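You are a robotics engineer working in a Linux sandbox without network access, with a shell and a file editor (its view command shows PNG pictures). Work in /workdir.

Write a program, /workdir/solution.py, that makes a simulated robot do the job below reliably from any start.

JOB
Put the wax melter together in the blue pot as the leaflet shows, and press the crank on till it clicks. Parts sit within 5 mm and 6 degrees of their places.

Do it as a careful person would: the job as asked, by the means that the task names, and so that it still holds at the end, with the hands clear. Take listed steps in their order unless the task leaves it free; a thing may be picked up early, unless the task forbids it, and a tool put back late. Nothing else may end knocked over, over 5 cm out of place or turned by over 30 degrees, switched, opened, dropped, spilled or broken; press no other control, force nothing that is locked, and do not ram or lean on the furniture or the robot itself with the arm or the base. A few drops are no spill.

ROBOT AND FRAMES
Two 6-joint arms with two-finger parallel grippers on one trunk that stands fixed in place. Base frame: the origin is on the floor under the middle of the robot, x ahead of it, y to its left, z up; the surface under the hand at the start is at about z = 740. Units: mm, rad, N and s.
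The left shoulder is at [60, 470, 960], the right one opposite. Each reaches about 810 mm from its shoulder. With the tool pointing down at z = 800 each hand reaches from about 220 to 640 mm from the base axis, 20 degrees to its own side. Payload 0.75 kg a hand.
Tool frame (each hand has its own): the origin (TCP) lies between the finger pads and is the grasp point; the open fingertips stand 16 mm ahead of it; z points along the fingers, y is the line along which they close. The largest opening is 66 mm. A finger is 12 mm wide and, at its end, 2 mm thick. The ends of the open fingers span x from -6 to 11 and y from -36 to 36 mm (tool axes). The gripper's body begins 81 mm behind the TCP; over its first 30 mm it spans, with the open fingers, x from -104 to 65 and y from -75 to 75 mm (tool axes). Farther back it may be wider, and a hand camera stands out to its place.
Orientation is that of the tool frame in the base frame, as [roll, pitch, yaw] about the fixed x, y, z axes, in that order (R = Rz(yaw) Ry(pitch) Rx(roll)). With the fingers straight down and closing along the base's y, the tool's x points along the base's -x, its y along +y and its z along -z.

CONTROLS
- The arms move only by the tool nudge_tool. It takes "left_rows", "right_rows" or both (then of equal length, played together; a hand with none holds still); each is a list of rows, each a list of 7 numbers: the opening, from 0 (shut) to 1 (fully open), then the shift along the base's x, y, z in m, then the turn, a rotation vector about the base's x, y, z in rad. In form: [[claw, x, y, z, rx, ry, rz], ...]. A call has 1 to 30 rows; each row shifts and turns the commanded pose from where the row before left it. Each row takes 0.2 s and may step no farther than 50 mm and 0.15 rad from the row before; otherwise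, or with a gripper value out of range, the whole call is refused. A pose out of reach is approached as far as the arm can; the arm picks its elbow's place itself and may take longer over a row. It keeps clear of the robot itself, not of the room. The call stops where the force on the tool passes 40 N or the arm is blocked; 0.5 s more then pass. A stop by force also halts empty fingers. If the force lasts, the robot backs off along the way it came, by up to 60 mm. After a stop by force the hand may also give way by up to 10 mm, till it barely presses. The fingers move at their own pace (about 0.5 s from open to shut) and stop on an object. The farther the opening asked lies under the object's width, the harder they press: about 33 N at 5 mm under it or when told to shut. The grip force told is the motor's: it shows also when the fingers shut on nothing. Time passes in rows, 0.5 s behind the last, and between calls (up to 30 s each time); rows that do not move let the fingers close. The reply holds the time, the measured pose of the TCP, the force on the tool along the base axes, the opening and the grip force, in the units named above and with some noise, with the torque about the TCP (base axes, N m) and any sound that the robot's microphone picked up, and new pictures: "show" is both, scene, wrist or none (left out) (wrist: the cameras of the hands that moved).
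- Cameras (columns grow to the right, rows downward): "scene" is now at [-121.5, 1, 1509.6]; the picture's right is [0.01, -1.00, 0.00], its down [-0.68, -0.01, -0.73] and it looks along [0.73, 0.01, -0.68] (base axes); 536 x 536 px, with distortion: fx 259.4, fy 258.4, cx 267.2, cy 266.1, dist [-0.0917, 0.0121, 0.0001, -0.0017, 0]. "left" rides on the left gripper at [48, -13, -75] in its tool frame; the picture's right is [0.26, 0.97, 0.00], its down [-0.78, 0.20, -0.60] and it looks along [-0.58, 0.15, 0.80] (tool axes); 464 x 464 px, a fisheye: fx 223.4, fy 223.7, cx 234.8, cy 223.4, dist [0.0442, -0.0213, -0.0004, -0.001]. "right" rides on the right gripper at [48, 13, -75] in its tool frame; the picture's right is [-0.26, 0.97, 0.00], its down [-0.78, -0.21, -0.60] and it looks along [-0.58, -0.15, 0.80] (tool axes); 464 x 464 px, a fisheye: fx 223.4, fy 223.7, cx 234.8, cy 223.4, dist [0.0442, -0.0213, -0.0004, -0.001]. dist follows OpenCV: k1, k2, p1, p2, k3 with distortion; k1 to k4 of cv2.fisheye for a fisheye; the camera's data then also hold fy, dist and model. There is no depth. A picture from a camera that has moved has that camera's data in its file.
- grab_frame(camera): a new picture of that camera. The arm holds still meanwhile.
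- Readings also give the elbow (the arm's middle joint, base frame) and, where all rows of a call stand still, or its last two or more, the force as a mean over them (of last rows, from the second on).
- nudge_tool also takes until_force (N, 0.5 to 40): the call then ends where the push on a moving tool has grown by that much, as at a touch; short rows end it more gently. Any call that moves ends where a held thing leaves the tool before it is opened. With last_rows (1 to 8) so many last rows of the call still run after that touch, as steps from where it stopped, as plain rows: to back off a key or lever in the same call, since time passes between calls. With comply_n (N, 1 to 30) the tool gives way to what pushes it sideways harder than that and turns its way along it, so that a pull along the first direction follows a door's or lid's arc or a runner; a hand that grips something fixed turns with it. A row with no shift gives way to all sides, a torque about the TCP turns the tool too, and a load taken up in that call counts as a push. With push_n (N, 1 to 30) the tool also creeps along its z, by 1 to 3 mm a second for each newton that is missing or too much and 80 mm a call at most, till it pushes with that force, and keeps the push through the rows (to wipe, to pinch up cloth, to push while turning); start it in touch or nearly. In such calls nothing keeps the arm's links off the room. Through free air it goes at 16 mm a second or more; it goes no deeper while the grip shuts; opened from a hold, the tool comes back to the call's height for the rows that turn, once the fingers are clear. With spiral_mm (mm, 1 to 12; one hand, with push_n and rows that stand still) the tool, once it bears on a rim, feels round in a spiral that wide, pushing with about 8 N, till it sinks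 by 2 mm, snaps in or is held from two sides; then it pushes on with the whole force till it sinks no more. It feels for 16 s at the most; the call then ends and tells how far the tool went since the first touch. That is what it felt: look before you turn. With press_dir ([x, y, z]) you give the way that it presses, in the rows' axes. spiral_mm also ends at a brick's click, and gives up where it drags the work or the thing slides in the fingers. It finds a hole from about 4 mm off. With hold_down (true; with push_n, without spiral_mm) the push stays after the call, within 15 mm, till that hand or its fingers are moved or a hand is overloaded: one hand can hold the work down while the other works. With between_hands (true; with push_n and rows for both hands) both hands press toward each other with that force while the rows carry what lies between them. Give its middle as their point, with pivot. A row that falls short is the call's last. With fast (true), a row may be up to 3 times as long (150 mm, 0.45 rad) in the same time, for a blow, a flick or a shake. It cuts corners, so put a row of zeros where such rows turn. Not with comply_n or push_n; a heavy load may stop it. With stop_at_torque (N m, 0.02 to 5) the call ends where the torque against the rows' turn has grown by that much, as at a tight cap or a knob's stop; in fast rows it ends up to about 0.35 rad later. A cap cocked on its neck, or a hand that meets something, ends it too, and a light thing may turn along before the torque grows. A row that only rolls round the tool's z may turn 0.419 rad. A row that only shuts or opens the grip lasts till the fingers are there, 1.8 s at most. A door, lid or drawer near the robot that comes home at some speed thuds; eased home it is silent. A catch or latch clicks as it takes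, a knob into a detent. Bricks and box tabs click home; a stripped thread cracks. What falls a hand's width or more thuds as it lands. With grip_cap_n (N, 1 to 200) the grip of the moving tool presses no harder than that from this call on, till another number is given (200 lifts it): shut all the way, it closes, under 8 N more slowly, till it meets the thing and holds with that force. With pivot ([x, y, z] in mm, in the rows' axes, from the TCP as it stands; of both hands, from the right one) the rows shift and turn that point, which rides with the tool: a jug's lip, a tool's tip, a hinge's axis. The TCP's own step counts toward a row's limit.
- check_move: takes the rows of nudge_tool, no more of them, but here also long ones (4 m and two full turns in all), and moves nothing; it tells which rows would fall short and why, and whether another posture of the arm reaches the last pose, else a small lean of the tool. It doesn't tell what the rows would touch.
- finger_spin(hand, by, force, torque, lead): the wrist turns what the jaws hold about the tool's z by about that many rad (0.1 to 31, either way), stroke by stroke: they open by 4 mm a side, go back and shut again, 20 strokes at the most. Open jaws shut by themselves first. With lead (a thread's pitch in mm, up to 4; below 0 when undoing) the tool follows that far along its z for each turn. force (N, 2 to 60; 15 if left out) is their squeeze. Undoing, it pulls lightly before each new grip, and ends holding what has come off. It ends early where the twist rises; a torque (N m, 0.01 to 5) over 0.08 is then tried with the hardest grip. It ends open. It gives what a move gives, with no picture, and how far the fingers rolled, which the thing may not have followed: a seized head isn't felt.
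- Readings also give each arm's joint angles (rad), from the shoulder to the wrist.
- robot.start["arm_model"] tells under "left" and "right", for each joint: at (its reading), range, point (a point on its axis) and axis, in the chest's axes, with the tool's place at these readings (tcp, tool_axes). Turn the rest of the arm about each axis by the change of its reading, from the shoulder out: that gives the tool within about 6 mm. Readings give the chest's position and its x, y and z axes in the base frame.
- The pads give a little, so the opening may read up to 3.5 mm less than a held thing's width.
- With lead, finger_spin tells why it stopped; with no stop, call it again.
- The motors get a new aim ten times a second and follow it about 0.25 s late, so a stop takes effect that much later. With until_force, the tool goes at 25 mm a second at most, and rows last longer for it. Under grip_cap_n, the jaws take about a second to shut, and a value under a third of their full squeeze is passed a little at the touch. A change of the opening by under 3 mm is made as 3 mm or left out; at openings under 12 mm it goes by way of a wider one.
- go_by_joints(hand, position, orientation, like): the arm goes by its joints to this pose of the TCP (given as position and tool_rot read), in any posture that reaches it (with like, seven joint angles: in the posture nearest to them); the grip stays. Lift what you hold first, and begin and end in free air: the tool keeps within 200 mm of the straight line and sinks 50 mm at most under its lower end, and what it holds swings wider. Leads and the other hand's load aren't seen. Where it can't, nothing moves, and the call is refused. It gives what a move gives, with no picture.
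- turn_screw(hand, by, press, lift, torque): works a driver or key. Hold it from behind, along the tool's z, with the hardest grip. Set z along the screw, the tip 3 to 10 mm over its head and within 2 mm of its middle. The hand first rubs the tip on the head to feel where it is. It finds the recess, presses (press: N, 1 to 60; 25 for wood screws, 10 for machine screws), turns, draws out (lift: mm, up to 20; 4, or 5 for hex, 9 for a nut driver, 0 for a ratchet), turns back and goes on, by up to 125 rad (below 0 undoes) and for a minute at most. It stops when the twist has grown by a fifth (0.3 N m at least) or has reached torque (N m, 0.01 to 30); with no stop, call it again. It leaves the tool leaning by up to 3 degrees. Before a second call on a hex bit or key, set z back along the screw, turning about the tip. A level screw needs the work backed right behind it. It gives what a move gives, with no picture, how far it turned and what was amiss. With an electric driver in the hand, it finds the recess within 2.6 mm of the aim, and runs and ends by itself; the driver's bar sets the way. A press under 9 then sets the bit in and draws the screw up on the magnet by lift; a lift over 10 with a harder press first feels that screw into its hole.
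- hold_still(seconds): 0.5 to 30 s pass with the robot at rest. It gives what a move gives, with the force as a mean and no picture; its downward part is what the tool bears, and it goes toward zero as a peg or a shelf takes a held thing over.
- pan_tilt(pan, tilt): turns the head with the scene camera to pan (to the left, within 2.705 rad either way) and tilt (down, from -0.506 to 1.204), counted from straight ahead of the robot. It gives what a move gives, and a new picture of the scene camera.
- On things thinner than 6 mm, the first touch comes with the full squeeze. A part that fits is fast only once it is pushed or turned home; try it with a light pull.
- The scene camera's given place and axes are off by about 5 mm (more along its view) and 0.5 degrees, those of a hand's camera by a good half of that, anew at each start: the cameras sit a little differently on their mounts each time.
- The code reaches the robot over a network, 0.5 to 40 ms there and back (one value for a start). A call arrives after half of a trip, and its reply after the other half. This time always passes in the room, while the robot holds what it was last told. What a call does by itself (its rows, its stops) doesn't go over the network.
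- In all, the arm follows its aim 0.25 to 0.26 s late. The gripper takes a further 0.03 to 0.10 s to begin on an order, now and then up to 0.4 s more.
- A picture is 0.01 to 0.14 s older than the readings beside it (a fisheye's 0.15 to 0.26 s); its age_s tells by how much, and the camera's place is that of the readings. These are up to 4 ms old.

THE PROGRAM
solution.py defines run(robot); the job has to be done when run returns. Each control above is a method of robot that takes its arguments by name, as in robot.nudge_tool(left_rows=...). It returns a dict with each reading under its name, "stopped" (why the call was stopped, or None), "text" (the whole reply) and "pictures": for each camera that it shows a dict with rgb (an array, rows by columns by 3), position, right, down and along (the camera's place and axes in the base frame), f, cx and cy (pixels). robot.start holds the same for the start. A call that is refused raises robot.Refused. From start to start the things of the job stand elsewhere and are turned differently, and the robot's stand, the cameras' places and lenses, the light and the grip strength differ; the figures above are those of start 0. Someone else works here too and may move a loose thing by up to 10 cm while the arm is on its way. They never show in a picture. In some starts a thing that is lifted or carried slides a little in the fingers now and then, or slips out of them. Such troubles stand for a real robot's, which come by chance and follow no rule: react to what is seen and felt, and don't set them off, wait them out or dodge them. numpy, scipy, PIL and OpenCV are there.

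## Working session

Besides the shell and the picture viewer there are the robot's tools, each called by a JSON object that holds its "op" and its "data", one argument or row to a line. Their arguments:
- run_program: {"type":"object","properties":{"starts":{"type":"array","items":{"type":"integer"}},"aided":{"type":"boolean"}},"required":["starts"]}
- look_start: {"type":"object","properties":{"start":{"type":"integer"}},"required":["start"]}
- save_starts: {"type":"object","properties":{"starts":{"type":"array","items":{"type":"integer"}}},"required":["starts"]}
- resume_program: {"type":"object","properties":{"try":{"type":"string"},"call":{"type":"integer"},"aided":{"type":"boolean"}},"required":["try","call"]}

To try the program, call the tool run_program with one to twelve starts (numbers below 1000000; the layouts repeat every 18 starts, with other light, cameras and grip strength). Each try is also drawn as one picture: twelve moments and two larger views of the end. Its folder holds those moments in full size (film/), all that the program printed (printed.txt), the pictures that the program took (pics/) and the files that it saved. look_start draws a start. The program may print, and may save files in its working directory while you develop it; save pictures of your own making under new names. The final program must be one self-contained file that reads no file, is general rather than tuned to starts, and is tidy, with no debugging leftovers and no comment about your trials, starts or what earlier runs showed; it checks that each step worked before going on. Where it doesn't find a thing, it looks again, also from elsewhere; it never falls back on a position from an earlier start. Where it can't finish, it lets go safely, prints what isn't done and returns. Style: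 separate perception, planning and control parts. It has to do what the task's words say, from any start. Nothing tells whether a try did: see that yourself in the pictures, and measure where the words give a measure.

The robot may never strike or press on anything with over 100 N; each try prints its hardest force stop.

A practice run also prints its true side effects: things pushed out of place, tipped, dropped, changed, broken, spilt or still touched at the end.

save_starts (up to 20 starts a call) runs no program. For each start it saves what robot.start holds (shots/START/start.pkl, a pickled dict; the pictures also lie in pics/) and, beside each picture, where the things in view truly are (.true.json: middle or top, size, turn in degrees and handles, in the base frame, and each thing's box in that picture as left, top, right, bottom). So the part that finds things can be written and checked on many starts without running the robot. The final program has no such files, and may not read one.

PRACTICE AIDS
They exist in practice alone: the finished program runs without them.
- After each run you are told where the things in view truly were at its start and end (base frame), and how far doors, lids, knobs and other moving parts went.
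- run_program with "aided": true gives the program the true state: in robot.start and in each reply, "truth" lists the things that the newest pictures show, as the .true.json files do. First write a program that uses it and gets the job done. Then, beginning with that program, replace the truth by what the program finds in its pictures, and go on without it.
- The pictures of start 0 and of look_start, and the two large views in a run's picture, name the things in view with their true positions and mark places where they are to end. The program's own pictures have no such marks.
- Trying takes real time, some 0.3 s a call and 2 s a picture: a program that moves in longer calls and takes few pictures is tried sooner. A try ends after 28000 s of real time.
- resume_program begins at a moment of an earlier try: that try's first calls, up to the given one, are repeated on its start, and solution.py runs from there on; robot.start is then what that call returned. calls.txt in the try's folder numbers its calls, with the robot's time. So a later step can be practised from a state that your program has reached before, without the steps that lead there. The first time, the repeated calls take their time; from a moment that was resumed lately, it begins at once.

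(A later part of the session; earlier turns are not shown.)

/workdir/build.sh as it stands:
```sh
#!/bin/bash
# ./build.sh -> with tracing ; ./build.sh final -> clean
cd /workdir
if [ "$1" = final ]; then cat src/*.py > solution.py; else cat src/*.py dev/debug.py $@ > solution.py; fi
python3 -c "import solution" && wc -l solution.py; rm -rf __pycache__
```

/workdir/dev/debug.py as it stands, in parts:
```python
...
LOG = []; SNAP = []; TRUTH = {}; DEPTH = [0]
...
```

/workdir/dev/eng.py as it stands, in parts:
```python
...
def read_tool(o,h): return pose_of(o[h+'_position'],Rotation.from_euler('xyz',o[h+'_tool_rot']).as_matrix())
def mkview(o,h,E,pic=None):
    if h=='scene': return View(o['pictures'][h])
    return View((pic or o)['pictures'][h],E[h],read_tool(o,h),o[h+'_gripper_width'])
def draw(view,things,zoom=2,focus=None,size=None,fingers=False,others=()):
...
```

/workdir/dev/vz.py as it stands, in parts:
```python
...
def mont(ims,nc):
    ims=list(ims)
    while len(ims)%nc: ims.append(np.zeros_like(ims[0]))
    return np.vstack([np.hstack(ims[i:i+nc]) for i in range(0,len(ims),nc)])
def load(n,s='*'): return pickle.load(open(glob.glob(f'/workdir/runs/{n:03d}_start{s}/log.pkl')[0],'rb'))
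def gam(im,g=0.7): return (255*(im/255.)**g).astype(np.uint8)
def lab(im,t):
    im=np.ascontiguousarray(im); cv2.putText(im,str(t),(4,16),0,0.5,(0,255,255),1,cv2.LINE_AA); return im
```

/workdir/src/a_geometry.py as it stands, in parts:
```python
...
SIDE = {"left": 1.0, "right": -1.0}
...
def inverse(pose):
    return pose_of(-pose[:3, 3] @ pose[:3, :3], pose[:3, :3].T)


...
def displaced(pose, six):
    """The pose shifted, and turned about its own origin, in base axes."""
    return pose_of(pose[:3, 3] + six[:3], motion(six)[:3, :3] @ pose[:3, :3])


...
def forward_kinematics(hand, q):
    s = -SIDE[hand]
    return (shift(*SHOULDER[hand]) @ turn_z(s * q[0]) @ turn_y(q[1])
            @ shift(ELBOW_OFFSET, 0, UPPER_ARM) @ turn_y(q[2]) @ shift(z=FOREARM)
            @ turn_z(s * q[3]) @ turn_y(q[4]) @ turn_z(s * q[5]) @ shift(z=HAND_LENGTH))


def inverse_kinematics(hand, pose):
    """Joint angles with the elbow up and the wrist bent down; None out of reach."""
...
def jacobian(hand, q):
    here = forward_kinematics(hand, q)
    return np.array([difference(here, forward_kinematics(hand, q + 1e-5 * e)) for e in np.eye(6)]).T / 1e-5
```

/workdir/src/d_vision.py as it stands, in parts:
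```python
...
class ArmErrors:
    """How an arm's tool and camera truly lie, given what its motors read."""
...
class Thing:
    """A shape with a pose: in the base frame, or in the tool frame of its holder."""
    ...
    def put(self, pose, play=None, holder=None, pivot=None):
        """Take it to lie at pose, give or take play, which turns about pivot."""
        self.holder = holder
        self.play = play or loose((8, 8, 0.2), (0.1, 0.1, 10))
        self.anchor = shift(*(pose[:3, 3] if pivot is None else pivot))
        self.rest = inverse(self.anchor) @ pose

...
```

```bash
cd /workdir; grep -v '^  \.' runs/007_start1/printed.txt | grep -v 'see' | cut -c1-190
```

```text
48 found pot (450.9,-14.1,740.3 y-38.6 t0.0) T[459,-23,807 z0=740 y-39 t0]
48 found wax pot (465.5,309.3,744.5 y-0.7 t0.1) T[466,306,791 z0=744 y0 t0]
48 found trivet (326.9,245.0,744.1 y180.0 t0.0) T[328,242,751 z0=744 y0 t0]
48 found strainer (479.0,179.8,744.0 y-0.1 t0.0) T[479,177,760 z0=744 y-76 t0]
48 found stopper (311.7,355.6,743.9 y-0.1 t0.0) T[313,352,755 z0=744 y0 t0]
48 found lid (411.2,-278.6,744.3 y-1.7 t0.0) T[427,-280,766 z0=744 y-2 t0]
48 found stirrer (291.5,-265.2,749.0 y-1.6 t0.0) T[289,-265,820 z0=749 y-2 t0]
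48 found thermometer (289.7,-356.8,748.8 y-4.9 t0.0) T[285,-355,784 z0=748 y-2 t1]
48 found crank (468.2,-390.2,744.1 y-1.5 t0.0) T[437,-391,762 z0=744 y-2 t0]
48 found block (291.1,-295.2,744.4 y-1.7 t0.1) T[287,-294,760 z0=744 y-2 t0]
48 left 1.1,0.3,-0.7,-3.7,1.1,-3.2 -1.4,0.3,-0.1
48 right 1.8,-0.2,0.5,-3.4,-2.6,-1.2 -1.5,0.2,-0.9
48 PLAN pot right cost 1.9 lean 0 q 1.19,0.68,1.34,0.06,1.17,-0.17 goal (302.9,-10.1,740.3 y-38.6 t0.0)
54 grip 24 -> 23.8 0.1
65 grip 0 -> 2.2 30.8
76 grip 20 -> 19.9 0.0
83 PLAN trivet left cost 0.7 lean 0 q 1.11,0.90,1.15,0.06,1.08,-0.96 goal (298.5,-6.4,743.3 y146.8 t0.0)
95 grip 30 -> 30.0 0.0
100 grip 0 -> 9.2 31.2
102 held trivet 0.89 shift -0.1,-0.8,-0.3 turn 0.5,0.0,0.3 (324.2,247.0,783.4 y179.6 t0.7) T[324,244,789 z0=781 y0 t0]
106 held trivet 0.88 shift -0.0,-0.2,0.1 turn -0.2,-0.1,0.1 (293.9,-4.4,843.9 y145.8 t0.1) T[294,-6,850 z0=842 y-34 t0]
128 inserted trivet None off 1.8,-3.2,2.7,-0.7,-0.2,-0.2
130 grip 22 -> 22.4 0.1
137 PLAN wax pot left cost 1.7 lean 0 q 0.98,0.70,1.23,0.06,1.21,0.20 goal (297.8,-3.5,755.9 y-33.9 t0.0)
148 grip 22 -> 22.1 0.0
158 grip 0 -> 2.8 31.2
160 held wax pot 0.64 shift 0.3,0.7,-0.9 turn -1.0,1.7,0.4 (458.7,314.9,782.8 y-0.9 t2.8) T[461,310,827 z0=778 y-2 t1]
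164 held wax pot 0.66 shift -0.0,0.2,0.4 turn 0.2,0.2,-0.0 (294.7,-5.4,843.4 y-35.6 t0.3) T[295,-8,888 z0=838 y-37 t2]
191 inserted wax pot None off 2.7,-5.8,6.9,-1.1,-0.5,-0.0
193 grip 14 -> 13.7 0.1
201 PLAN stirrer right cost 0.0 lean 0 q 1.07,0.67,1.12,0.06,1.40,0.41 goal (297.1,-5.7,764.7 y-34.5 t0.0)
211 grip 28 -> 28.3 0.1
223 grip 0 -> 7.0 31.5
225 held stirrer 0.63 shift -2.0,-0.5,1.4 turn 0.8,1.5,-2.0 (294.8,-269.1,787.2 y-2.2 t1.9) T[289,-267,859 z0=788 y-3 t1]
229 held stirrer 0.64 shift 0.6,-1.0,0.1 turn -1.1,-0.8,2.6 (294.2,-7.8,807.4 y-38.0 t1.0) T[294,-9,879 z0=807 y-36 t1]
250 inserted stirrer None off 0.7,0.3,-0.7,0.1,-0.1,-0.0
252 grip 20 -> 19.9 0.2
263 PLAN lid right cost 0.0 lean 0 q 1.06,0.66,1.14,0.06,1.38,0.70 goal (297.5,-8.1,846.9 y-36.1 t0.0)
275 grip 40 -> 39.8 0.0
286 grip 0 -> 18.8 31.2
288 held lid 0.74 shift -0.4,-0.4,0.1 turn 0.0,-0.3,0.1 (409.5,-278.5,782.2 y-1.7 t0.5) T[425,-281,805 z0=782 y-3 t0]
291 held lid 0.79 shift 0.3,-0.1,0.3 turn -0.1,0.2,0.5 (293.0,-8.5,924.3 y-35.8 t0.7) T[308,-19,946 z0=922 y-36 t1]
311 inserted lid None off 0.5,3.9,7.8,1.2,-0.3,0.2
313 grip 32 -> 31.6 0.0
321 PLAN strainer left cost 2.2 lean 0 q 1.04,0.66,1.19,0.06,1.28,-0.81 goal (318.2,19.7,840.9 y-65.2 t0.0)
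340 grip 0 -> 0.0 24.9
342 held strainer 0.05 shift -0.1,0.1,0.6 turn 0.3,0.7,-0.0 (477.6,180.9,780.9 y-0.1 t0.9) T[477,247,760 z0=744 y-80 t0]
346 held strainer 0.08 shift 0.3,-0.8,-0.2 turn -1.0,0.2,0.1 (313.8,18.9,884.4 y-67.1 t1.1) T[477,247,760 z0=744 y-80 t0]
365 inserted strainer None off 0.0,-1.7,1.2,-0.8,-0.2,0.0
367 grip 52 -> 51.8 0.1
375 PLAN stopper left cost 1.5 lean 0 q 1.03,0.63,1.20,0.06,1.30,-1.09 goal (317.2,23.2,864.6 y-96.2 t0.0)
387 grip 34 -> 33.9 0.1
398 grip 0 -> 12.6 31.0
400 held stopper 0.77 shift -0.6,1.4,1.5 turn 0.3,0.1,-0.1 (312.9,357.7,783.9 y0.3 t0.2) T[313,354,795 z0=784 y0 t0]
404 held stopper 0.61 shift -0.2,-0.6,0.1 turn 0.1,-0.5,0.1 (317.7,20.1,892.5 y-97.1 t0.5) T[319,19,904 z0=892 y-97 t0]
422 inserted stopper None off 0.8,-1.9,0.4,-0.7,-0.3,-0.0
424 grip 26 -> 25.5 0.1
433 PLAN thermometer right cost 0.0 lean 0 q 1.08,0.53,1.37,0.06,1.28,0.47 goal (273.5,-36.4,815.0 y-37.0 t0.0)
445 grip 50 -> 49.6 0.0
453 grip 0 -> 28.6 31.4
455 held thermometer 0.71 shift -1.2,0.5,0.6 turn -1.1,-0.6,-0.1 (285.1,-359.2,787.6 y-7.6 t4.0) T[283,-357,826 z0=790 y-3 t1]
459 held thermometer 0.67 shift -0.7,-0.5,1.6 turn -0.9,-0.4,0.1 (272.2,-38.9,891.3 y-37.0 t0.9) T[271,-39,930 z0=893 y-32 t3]
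481 inserted thermometer None off 1.8,2.4,-1.2,0.2,-0.2,-0.0
483 grip 42 -> 41.4 0.0
490 PLAN crank right cost 0.5 lean 0 q 1.06,0.63,1.10,0.06,1.45,1.23 goal (298.4,-8.4,895.5 y-37.1 t0.0)
501 grip 40 -> 40.0 0.0
518 grip 0 -> 18.5 30.5
520 held crank 0.45 shift 1.0,-0.1,0.9 turn 1.0,-0.7,-2.5 (463.5,-390.4,780.5 y1.1 t1.0) T[432,-394,800 z0=781 y3 t2]
523 held crank 0.65 shift -0.3,-0.2,0.5 turn -2.0,-1.2,-1.8 (292.8,-9.9,925.5 y-34.7 t1.6) T[270,5,944 z0=925 y-35 t1]
! 545 ['heard: snap']
546 inserted crank None off 6.3,-0.2,-1.6,-0.4,-3.0,1.2
548 grip 32 -> 32.5 0.0
calls 561 clock 763.7 cpu 47 wall 632
```

View /workdir/runs/007_start1/film.png

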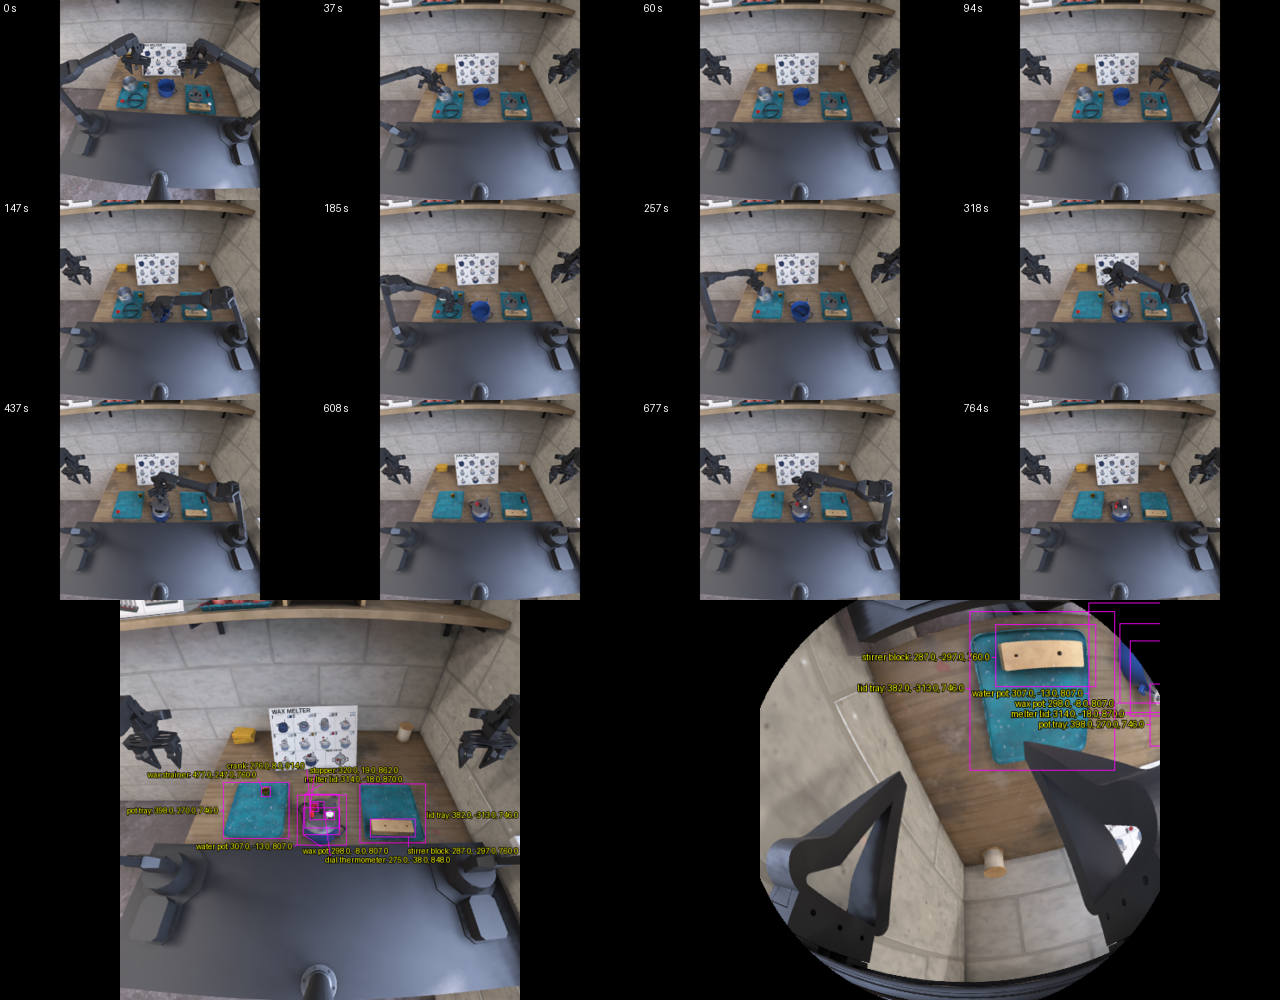

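```bash
cd /workdir
awk '$1=="." && (($2>=103 && $2<=131)||($2>=163&&$2<=194)||($2>=290&&$2<=313))' runs/007_start1/printed.txt | sed 's/side [^ ]* //; s/ w .*//; s/^  . //'
```

```text
103 l at 320.5,231.3,912.9 e -3.6,1.1,-2.3 eq 5,-1,10,-0,-0,-1 lead 4,-25,-19,-1,3,-0 F 0,-0,-5
104 l at 283.7,-17.1,909.4 e -4.7,0.8,-5.9 eq 7,6,9,2,1,5 lead 2,-11,-18,-1,1,-6 F -6,12,-2
105 l at 284.7,-18.3,861.3 e -3.6,-0.4,-3.3 eq 6,4,4,2,-2,-3 lead 3,-9,-3,-0,-1,2 F -0,-1,2
107 l at 284.6,-18.5,847.8 e -4.0,-0.5,-4.0 eq 6,8,-0,2,3,-4 lead 1,-13,2,-0,-6,4 F -0,-1,2
108 l at 285.1,-16.7,845.2 e -3.5,1.3,-6.5 eq 5,7,9,0,-4,-3 lead -5,-27,-8,-0,-1,8 F 1,0,-2
109 l at 289.0,-15.4,846.3 e 0.4,2.6,-5.4 eq -3,5,10,-0,-6,0 lead -4,-38,-20,-0,5,8 F 2,-4,-4
110 l at 289.1,-16.3,850.1 e 0.5,1.7,-1.6 eq -2,-1,7,-0,-3,1 lead -1,-37,-27,-0,7,7 F 0,-0,-6
111 l at 289.5,-17.5,851.8 e 1.0,0.5,0.1 eq -2,-1,1,1,-1,1 lead 2,-35,-26,-1,8,5 F -1,1,-5
112 l at 290.2,-19.6,851.0 e 1.6,-1.6,4.2 eq -2,-3,-9,3,4,1 lead 2,-14,-6,-3,-1,5 F -2,3,-0
113 l at 290.2,-19.5,849.5 e 1.7,-1.5,2.7 eq -3,-4,-2,3,-5,0 lead 6,-11,-7,-6,5,5 F -0,-2,1
114 l at 288.5,-17.4,847.8 e -0.0,0.6,1.1 eq 1,-4,3,-3,-0,3 lead 6,-9,-11,-3,5,2 F -1,3,0
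115 l at 288.3,-16.8,845.6 e -0.2,1.2,-1.1 eq 0,1,2,-2,2,2 lead 5,-11,-14,-1,3,0 F -4,7,0
116 l at 287.9,-16.8,846.1 e -0.6,1.2,-0.7 eq -0,2,-1,1,7,1 lead 5,-14,-13,-2,-4,-0 F -6,10,-1
117 l at 288.5,-17.9,846.3 e -0.1,0.1,-0.5 eq -0,1,0,1,-0,0 lead 5,-16,-13,-2,-2,-1 F -1,4,1
118 l at 289.4,-19.9,841.3 e 0.9,-1.9,1.5 eq 0,2,-8,-0,1,0 lead 5,-14,-2,-2,-3,-1 F 0,1,0
119 l at 289.9,-21.0,834.1 e 1.4,-3.0,2.6 eq 0,1,-12,-0,0,-0 lead 5,-14,1,-1,-3,0 F 1,-0,2
120 l at 289.7,-20.4,825.9 e 1.2,-2.4,2.8 eq -0,-1,-7,0,-2,-2 lead 5,-11,-3,-2,-1,2 F 0,-1,2
121 l at 289.9,-20.8,817.7 e 1.4,-2.8,2.9 eq -0,-0,-9,-0,-1,-3 lead 5,-12,-1,-2,-1,3 F 1,-1,1
122 l at 289.9,-20.5,809.2 e 1.3,-2.5,2.6 eq -0,-0,-9,-1,0,-2 lead 5,-12,-1,-1,-3,2 F 0,-0,2
123 l at 290.2,-20.9,801.4 e 1.6,-2.9,3.1 eq -1,-1,-9,0,-2,-4 lead 6,-11,-2,-2,-1,4 F 0,-1,1
124 l at 290.3,-20.8,792.6 e 1.8,-2.8,2.6 eq -0,-0,-9,-1,-1,-3 lead 6,-12,-1,-1,-1,4 F 1,-1,2
125 l at 290.1,-21.1,784.4 e 1.6,-3.1,2.8 eq 0,0,-11,-1,-0,-4 lead 5,-12,0,-2,-2,5 F 0,-1,2
126 l at 290.0,-20.7,775.9 e 1.5,-2.7,2.5 eq -1,-1,-6,1,-3,-4 lead 6,-11,-4,-3,1,5 F 1,-1,2
127 l at 290.1,-20.7,768.3 e 1.6,-2.7,3.2 eq -1,-4,-5,2,-4,-4 lead 6,-9,-6,-4,2,5 F 1,-0,1
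128 l at 290.2,-21.0,763.6 e 1.6,-2.9,6.8 eq -1,-10,-6,2,3,-5 lead 6,-3,-5,-4,-6,6 F 1,1,6
129 l at 290.0,-21.1,764.8 e -0.2,-0.2,1.2 eq 1,0,-5,-1,8,-1 lead 3,-32,-16,0,-7,-1 F 3,-4,-2
131 l at 289.7,-23.1,844.0 e -1.1,-0.4,-2.7 eq 1,7,-3,3,1,0 lead 3,-39,-17,-3,2,-2 F -0,1,-4
163 l at 342.9,28.0,936.4 e -3.7,-1.5,-0.7 eq 8,-1,4,-0,-1,-1 lead -1,-15,-7,6,1,1 F 1,-1,-1
165 l at 344.0,29.0,924.0 e -2.3,-0.4,-0.6 eq 5,-0,2,-2,2,-3 lead 1,-16,-5,3,-2,6 F 0,-1,-1
166 l at 344.5,29.6,921.5 e -1.9,0.2,-3.0 eq 4,5,0,-4,4,-2 lead -4,-21,-6,7,-6,8 F -4,5,-4
167 l at 347.2,29.7,921.8 e 0.8,0.3,-2.7 eq -2,5,0,1,-2,-1 lead -3,-31,-7,6,-2,8 F 2,-1,-4
168 l at 347.1,30.0,920.4 e 0.7,0.6,-4.1 eq -2,5,5,1,-7,-1 lead -0,-40,-12,5,5,8 F 4,-6,-5
169 l at 345.9,32.4,921.3 e -0.5,2.9,-3.3 eq -2,3,5,-1,7,4 lead 2,-48,-18,6,-2,4 F 2,-3,-8
170 l at 347.2,30.5,922.4 e 0.9,1.0,-2.2 eq -2,6,-3,-1,4,4 lead 5,-53,-16,7,-6,-1 F 2,-0,-8
171 l at 347.1,27.3,926.9 e 0.7,-2.1,2.4 eq 1,-3,-3,-0,-7,4 lead 4,-48,-13,7,2,-5 F 7,-9,-6
172 l at 346.8,27.7,926.6 e 0.4,-1.7,2.1 eq 1,-4,-0,0,-7,4 lead 3,-42,-12,7,9,-10 F 7,-10,-3
173 l at 344.9,29.9,926.1 e -1.4,0.4,1.6 eq 2,-4,2,1,4,-7 lead 1,-35,-14,6,5,-3 F 3,-4,-4
174 l at 344.9,30.0,926.4 e -1.4,0.5,1.8 eq 2,-4,1,-0,6,-6 lead -1,-27,-15,6,-1,3 F -1,2,-4
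175 l at 345.8,28.5,926.5 e -0.6,-0.9,2.0 eq 1,-4,0,2,-2,-7 lead -3,-20,-15,5,1,11 F -5,8,-3
176 l at 346.9,28.0,923.6 e 0.5,-1.5,4.0 eq 1,-6,-3,-2,-3,2 lead -3,-16,-6,8,1,2 F 0,-1,-1
177 l at 346.0,29.0,919.9 e -0.4,-0.4,0.4 eq 1,0,-1,1,1,3 lead -4,-18,-6,7,-0,-1 F -0,-0,-1
178 l at 346.0,29.0,919.9 e -0.4,-0.4,0.4 eq 1,0,-1,1,1,3 lead -5,-19,-5,5,-1,-4 F -1,-0,-2
179 l at 347.3,30.1,919.7 e 0.9,0.7,0.1 eq -3,-1,1,4,-0,-2 lead -1,-18,-6,2,-1,-2 F 0,-1,-1
180 l at 348.2,31.0,919.1 e 1.8,1.5,-0.5 eq -3,-0,2,-3,-1,-2 lead 3,-18,-8,5,-0,0 F -0,2,-2
181 l at 347.2,30.8,919.2 e 0.9,1.4,-0.4 eq -2,2,-2,-3,5,-3 lead 5,-19,-7,8,-5,3 F -2,5,-1
182 l at 346.2,29.5,919.2 e -0.2,0.1,-0.3 eq -1,1,-1,2,2,-2 lead 6,-22,-6,6,-6,6 F -1,2,-3
183 l at 346.1,28.0,913.5 e -0.3,-1.5,0.9 eq 1,-0,-2,3,-2,-3 lead 5,-18,-4,5,-2,6 F 1,-1,-1
184 l at 346.7,27.4,905.4 e 0.4,-2.1,1.3 eq 0,2,-8,3,1,-3 lead 5,-21,2,5,-5,6 F 1,-2,-1
185 l at 346.4,27.3,897.1 e 0.0,-2.1,1.6 eq 1,2,-9,4,2,-1 lead 5,-21,3,4,-7,3 F 2,-0,-2
186 l at 344.6,28.9,886.2 e -1.7,-0.6,-0.9 eq 2,-1,5,4,-4,-2 lead 4,-18,-11,4,-0,4 F -2,4,-3
187 l at 345.8,27.2,879.6 e -0.6,-2.3,1.0 eq 2,2,-7,3,1,-2 lead 3,-21,1,6,-5,4 F 1,-0,-2
188 l at 346.0,26.9,872.4 e -0.4,-2.5,2.3 eq 2,1,-11,3,5,-2 lead 4,-20,4,5,-9,3 F 0,-2,-0
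189 l at 346.0,27.3,864.2 e -0.4,-2.2,2.7 eq 1,-2,-6,4,2,-2 lead 4,-17,-0,4,-6,4 F 0,-0,-1
190 l at 345.9,27.5,856.3 e -0.4,-1.9,3.3 eq 2,-3,-7,3,4,-1 lead 4,-16,1,6,-9,2 F 1,-1,2
191 l at 348.2,25.3,855.2 e 1.8,-4.1,10.7 eq 0,-13,-13,3,5,-1 lead 5,-6,7,6,-9,2 F 2,-1,8
192 l at 347.9,25.2,855.4 e -0.3,-0.1,0.2 eq -0,-1,0,3,0,-5 lead 6,-38,-17,7,1,4 F 2,-1,-3
194 l at 344.9,22.8,924.1 e -1.7,-1.0,0.6 eq 1,-0,-1,7,2,-3 lead 5,-38,-15,3,-0,3 F 1,0,-4
290 r at 297.5,-6.1,967.1 e -3.9,0.1,-4.3 eq 5,-2,19,3,-10,-3 lead 0,-5,-32,2,12,11 F -6,-10,-5
292 r at 299.2,-5.2,955.6 e -2.4,0.8,-3.0 eq 4,4,3,2,-1,2 lead 2,-12,-6,-0,-4,-3 F 1,2,0
293 r at 299.6,-5.4,954.3 e -2.0,0.6,-4.4 eq 4,3,8,-1,-7,0 lead -4,-19,-15,1,3,-2 F 0,2,-2
294 r at 300.8,-6.7,955.5 e -0.8,-0.7,-3.1 eq 1,5,1,0,4,-3 lead -5,-27,-18,1,-1,1 F -2,-3,-4
295 r at 301.3,-6.2,955.6 e -0.3,-0.2,-3.0 eq 0,6,-0,0,2,-4 lead -6,-37,-18,0,-3,6 F -0,0,-5
296 r at 302.3,-5.1,962.2 e 0.7,0.9,3.5 eq -1,-9,4,1,-10,-2 lead -5,-30,-21,-0,7,8 F 2,2,-3
297 r at 301.7,-6.7,963.0 e 0.1,-0.7,4.3 eq -1,-8,-1,-0,4,-2 lead -4,-15,-21,0,3,11 F -5,-7,-5
298 r at 301.9,-6.5,957.8 e 0.3,-0.5,-0.8 eq -0,2,-1,-2,3,5 lead -4,-12,-20,2,-0,6 F -6,-11,-4
299 r at 302.7,-5.1,952.6 e 1.1,0.9,-1.1 eq -0,2,-1,-2,-6,6 lead -4,-12,-11,2,6,5 F 1,3,1
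300 r at 302.3,-6.0,951.6 e 0.7,-0.0,-2.0 eq -0,2,3,-2,-5,5 lead -3,-16,-14,4,10,-0 F 3,5,-1
301 r at 300.5,-7.6,951.5 e -1.1,-1.7,-2.2 eq -0,2,4,2,6,-0 lead -3,-20,-19,2,4,-0 F -2,-2,-3
302 r at 301.4,-6.9,951.5 e -0.2,-1.0,-2.1 eq -1,3,2,1,2,-1 lead -2,-24,-21,2,2,0 F -0,-1,-3
303 r at 301.8,-5.6,953.9 e 0.2,0.4,0.3 eq -0,3,-5,0,4,-1 lead -2,-29,-16,2,-2,1 F -3,-4,-4
304 r at 302.4,-5.0,947.3 e 0.8,0.9,0.6 eq -0,1,-4,-0,-2,-1 lead -1,-21,-13,2,3,2 F 2,6,1
305 r at 301.9,-4.4,941.3 e 0.3,1.6,3.3 eq -0,-3,-6,2,-1,-0 lead -2,-12,-11,-0,2,1 F 1,3,0
306 r at 302.3,-3.9,934.9 e 0.7,2.0,5.7 eq -1,-6,-9,4,0,-5 lead -1,-9,-8,-2,1,5 F 1,0,1
307 r at 302.2,-3.1,925.7 e 0.6,2.8,5.2 eq -0,-3,-11,4,1,-5 lead -2,-12,-5,-2,0,6 F -0,2,1
308 r at 302.3,-3.1,917.4 e 0.7,2.9,5.6 eq -0,-6,-8,4,-3,-5 lead -2,-9,-8,-2,4,6 F 1,1,1
309 r at 301.8,-4.0,908.5 e 0.2,1.9,5.4 eq -0,-11,1,5,-7,-5 lead -1,-4,-17,-3,8,6 F 1,0,1
310 r at 301.8,-4.1,899.9 e 0.1,1.9,5.6 eq 0,-10,-0,3,-5,-6 lead -2,-5,-16,-1,6,6 F -1,2,1
311 r at 301.9,-3.0,897.5 e 0.3,3.0,11.9 eq 0,-17,-10,6,6,-5 lead -2,2,-6,-4,-5,6 F 1,2,13
312 r at 301.1,-3.5,897.4 e -0.8,-0.5,-0.1 eq -2,-1,2,9,1,-3 lead 0,-34,-29,-3,6,2 F 1,1,-5
```

```bash
cd /workdir/dev && cat >> eng.py <<'EOF'
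def rundir(n,s): return glob.glob(f'/workdir/runs/{n:03d}_*start{s}')[0]
def runlog(n,s): return pickle.load(open(rundir(n,s)+'/log.pkl','rb'))
def with_rgb(n,s,LOG,i):
    o=dict(LOG[i][2]); o['pictures']={c:dict(p,rgb=cv2.imread(f'{rundir(n,s)}/pics/{i:03d}_{c}.png')[...,::-1].copy()) for c,p in o['pictures'].items()}; return o
def snapview(n,s,LOG,sn):
    tag,i,h,cam,mount,things=sn
    o=with_rgb(n,s,LOG,i); v=mkview(o,h,{h:ArmErrors(h)}); v.mount=mount; tool=cam@inverse(mount); v.errors.tool=lambda q:tool
    T=[]
    for name,pose,holder in things: t=Thing(name,pose); t.put(pose,holder=holder); T.append(t)
    return v,T
EOF
cat > show.py <<'EOF'
# show.py run start call[:focus] ...
from eng import *
n,s=int(sys.argv[1]),sys.argv[2]; LOG,SNAP=runlog(n,s); ims=[]; size=int(os.environ.get('S',420))
for a in sys.argv[3:]:
    c,_,f=a.partition(':'); c=int(c)
    while not LOG[c][2]['pictures']: c-=1
    sn=[x for x in SNAP if x[1]==c]
    if not sn: ims.append(lab(cv2.resize(gam(list(with_rgb(n,s,LOG,c)['pictures'].values())[0]['rgb'][...,::-1]),(size,size)),c)); continue
    v,T=snapview(n,s,LOG,sn[-1])
    ims.append(lab(draw(v,T,size=size,focus=next((t for t in T if t.name.replace(' ','')==f),None)),f'{c} {sn[-1][0]}'))
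cv2.imwrite('/workdir/m1.png',mont(ims,min(len(ims),int(os.environ.get('C',4)))))
EOF
cat > k2.py <<'EOF'
from eng import *
for a in sys.argv[1:]:
  n,s=a.split(':'); LOG,SNAP=runlog(int(n),s)
  for h in SIDE:
    q=inverse_kinematics(h,read_tool(LOG[0][2],h)); C=forward_kinematics(h,q-np.array([0,14,6,0,1,0])/1000); D=[]
    for nm,k,o in LOG[1:]:
        if h+'_rows' not in k: continue
        cs=[inverse_kinematics(h,C)]
        for r in k[h+'_rows']:
            if any(r[1:]): C=displaced(C,np.array(r[1:])*[1000,1000,1000,1,1,1]); cs.append(inverse_kinematics(h,C))
        q1=inverse_kinematics(h,read_tool(o,h))
        if len(cs)>1 and r[0]>0: 
            mono=np.all(np.diff(cs,axis=0)*np.sign(q1-q)>=-1e-4,axis=0); T=forward_kinematics(h,q1); J=jacobian(h,q1); Jw=J[2]+np.cross(J[3:].T,-100*T[:3,2])[:,2]
            D.append((cs[-1]-q1,(q1-q)*mono,-Jw/100))
        q=q1
    D=np.array(D)
    for j in range(6):
        m=abs(D[:,1,j])>0.004; sg=np.sign(D[m,1,j]); g=D[m,2,j]; A=np.c_[np.ones(m.sum()),g,sg,sg*(abs(g)-abs(g).mean()),sg*(abs(D[m,1,j])>0.05)]; y=D[m,0,j]*1000
        x=np.linalg.lstsq(A,y,rcond=1e-3)[0]; print(a,h[0],j,m.sum(),'const,grav,fric,fric*g,big',x,'gmean %.2f sd %.2f res %.1f'%(g.mean(),g.std(),np.std(A@x-y)))
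EOF
python3 k2.py 7:1; python3 show.py 7 1 102 164 229 291 404:stopper 459:thermometer 523:crank 495:waxpot 262:waxpot 136:pot 558:lid 445:thermometer
```

```text
7:1 l 0 37 const,grav,fric,fric*g,big [-1.16  0.    6.06 -0.   -3.15] gmean -0.00 sd 0.00 res 2.8
7:1 l 1 66 const,grav,fric,fric*g,big [ 5.71 -5.55 10.8   2.9   0.45] gmean 4.34 sd 1.05 res 2.7
7:1 l 2 60 const,grav,fric,fric*g,big [-3.31 -1.91  9.28  4.51 -2.51] gmean 2.82 sd 0.30 res 4.7
7:1 l 3 25 const,grav,fric,fric*g,big [  1.52 -15.66   1.51  21.08  -1.74] gmean -0.03 sd 0.15 res 2.5
7:1 l 4 73 const,grav,fric,fric*g,big [ 1.34  6.68  2.32 19.17 -1.32] gmean 0.01 sd 0.09 res 3.8
7:1 l 5 46 const,grav,fric,fric*g,big [-1.61 -0.    4.01 -0.    0.18] gmean 0.00 sd 0.00 res 4.4
7:1 r 0 48 const,grav,fric,fric*g,big [ 0.26  0.    6.38 -0.   -2.48] gmean 0.00 sd 0.00 res 2.7
7:1 r 1 77 const,grav,fric,fric*g,big [ 3.41 -4.25  9.55  2.71  1.86] gmean 4.17 sd 1.08 res 2.9
7:1 r 2 78 const,grav,fric,fric*g,big [12.77 -9.53  5.82  2.14  4.52] gmean 2.79 sd 0.30 res 5.4
7:1 r 3 30 const,grav,fric,fric*g,big [ -0.57 -14.85   0.86   3.26   1.27] gmean -0.04 sd 0.13 res 2.6
7:1 r 4 93 const,grav,fric,fric*g,big [2.01 2.75 0.72 6.02 2.01] gmean -0.03 sd 0.08 res 4.2
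7:1 r 5 59 const,grav,fric,fric*g,big [ 2.93  0.    4.46 -0.    1.43] gmean 0.00 sd 0.00 res 4.0[ WARN:0@0.239] global loadsave.cpp:275 findDecoder imread_('/workdir/runs/007_start1/pics/102_left.png'): can't open/read file: check file path/integrity
Traceback (most recent call last):
  File "/workdir/dev/show.py", line 9, in <module>
    v,T=snapview(n,s,LOG,sn[-1])
        ~~~~~~~~^^^^^^^^^^^^^^^^
  File "/workdir/dev/eng.py", line 35, in snapview
    o=with_rgb(n,s,LOG,i); v=mkview(o,h,{h:ArmErrors(h)}); v.mount=mount; tool=cam@inverse(mount); v.errors.tool=lambda q:tool
  File "/workdir/dev/eng.py", line 32, in with_rgb
    o=dict(LOG[i][2]); o['pictures']={c:dict(p,rgb=cv2.imread(f'{rundir(n,s)}/pics/{i:03d}_{c}.png')[...,::-1].copy()) for c,p in o['pictures'].items()}; return o
                                                   ~~~~~~~~~~~~~~~~~~~~~~~~~~~~~~~~~~~~~~~~~~~~~~~~~^^^^^^^^^^
TypeError: 'NoneType' object is not subscriptable
```

View /workdir/m1.png

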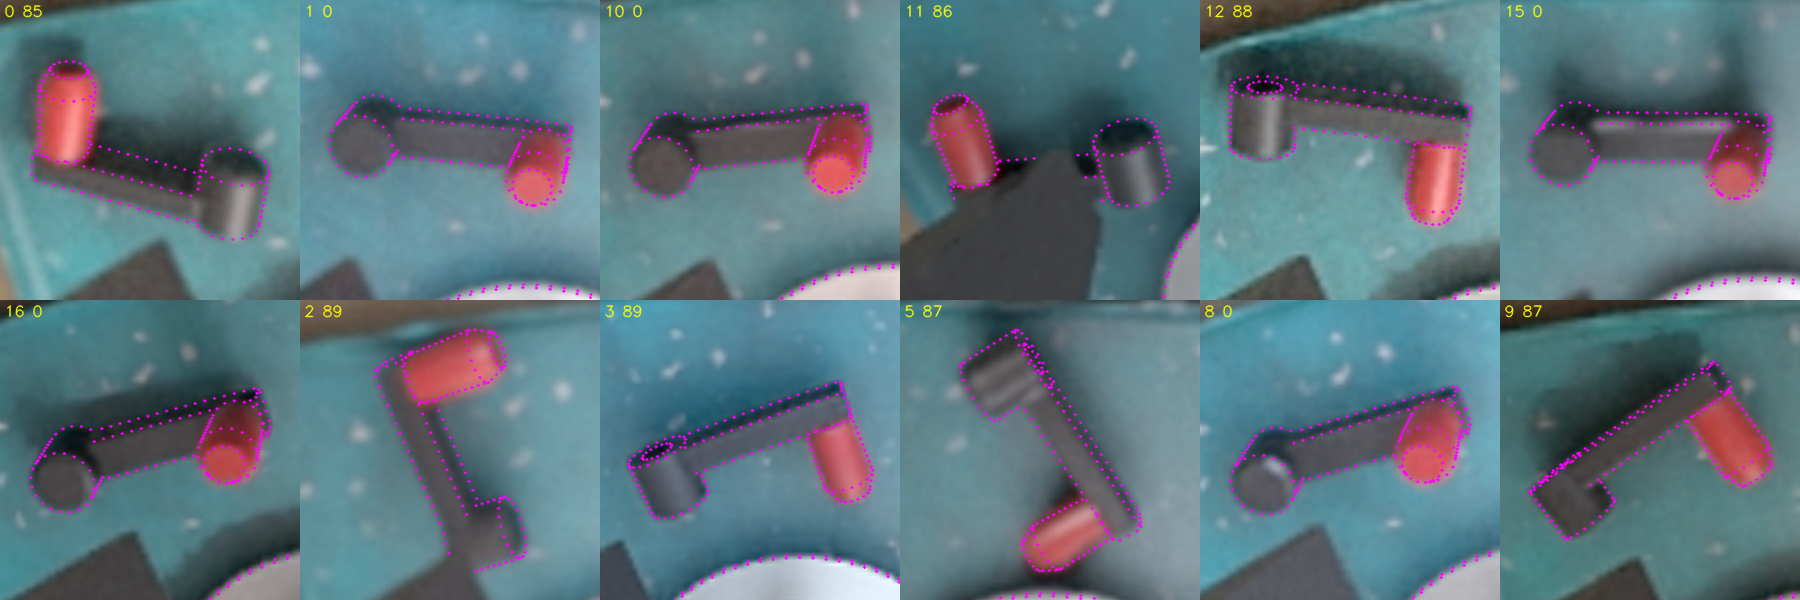

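```bash
cd /workdir/runs/007_start1; ls pics/*.png | sed 's/pics.//; s/.png//' | tr '\n' ' '; cd ../../dev; python3 -c "
from eng import *
L,S=runlog(7,1); print([i for i,l in enumerate(L) if l[2]['pictures']])"
```

```text
000_left 000_right 000_scene 004_scene 006_left 009_left 011_left 014_left 016_left 019_left 021_left 024_left 026_left 030_left 032_left 037_right 040_right 042_right 045_right 047_right 050_right 053_right 056_right 058_right 062_right 064_right 068_right 070_right 102_right 104_right 108_left 110_left 115_left 118_left 127_left 132_left 163_left 166_left 168_left 170_left 174_left 177_left 191_left 195_left 232_left 234_left 237_right 240_right 243_right 245_right 261_right 265_right 298_right 301_right 304_right 307_right 311_right 313_right 328_right 331_right 359_right 361_right 365_left 367_left 371_left 374_left 385_left 389_left 417_left 419_left 421_left 423_left 428_left 431_left 445_left 449_left 476_left 478_left 482_right 484_right 488_right 491_right 502_right 507_right 536_right 539_right 541_right 543_right 547_right 549_right 570_right 573_right 606_right 609_right [0, 3, 5, 7, 9, 11, 13, 15, 17, 19, 21, 23, 25, 28, 30, 32, 34, 36, 38, 40, 42, 44, 46, 48, 51, 53, 80, 82, 85, 87, 91, 94, 102, 106, 135, 137, 139, 141, 144, 147, 160, 164, 198, 200, 203, 205, 208, 210, 225, 229, 260, 263, 266, 268, 272, 274, 288, 291, 318, 320, 323, 325, 329, 332, 342, 346, 373, 375, 377, 379, 383, 386, 400, 404, 430, 432, 435, 437, 441, 444, 455, 459, 488, 490, 492, 494, 498, 500, 520, 523, 555, 558]
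```

```bash
cd /workdir/dev && cat >> eng.py <<'EOF'
def with_rgb(n,s,LOG,i):
    nums=sorted({int(os.path.basename(f).split('_')[0]) for f in glob.glob(rundir(n,s)+'/pics/*.png')}); idx=[j for j,l in enumerate(LOG) if l[2]['pictures']]
    k=nums[idx.index(i)-len(idx)] if i in idx else 0
    o=dict(LOG[i][2]); o['pictures']={c:dict(p,rgb=cv2.imread(f'{rundir(n,s)}/pics/{k:03d}_{c}.png')[...,::-1].copy()) for c,p in o['pictures'].items()}; return o
EOF
sed -n '1,12p' ../runs/007_start1/calls.txt | tr '\n' ';'; tail -1 ../runs/007_start1/calls.txt; python3 show.py 7 1 102 164 229 291 404:stopper 459:thermometer 523:crank 495:waxpot 262:waxpot 136:pot 558:lid 445:thermometer
```

```text
1 3.6 s nudge_tool;2 7.1 s nudge_tool;3 8.2 s pan_tilt;4 11.5 s nudge_tool;5 12.2 s nudge_tool;6 14.0 s nudge_tool;7 14.7 s nudge_tool;8 17.3 s nudge_tool;9 18.1 s nudge_tool;10 20.8 s nudge_tool;11 21.6 s nudge_tool;12 24.7 s nudge_tool;560 763.7 s nudge_tool
```

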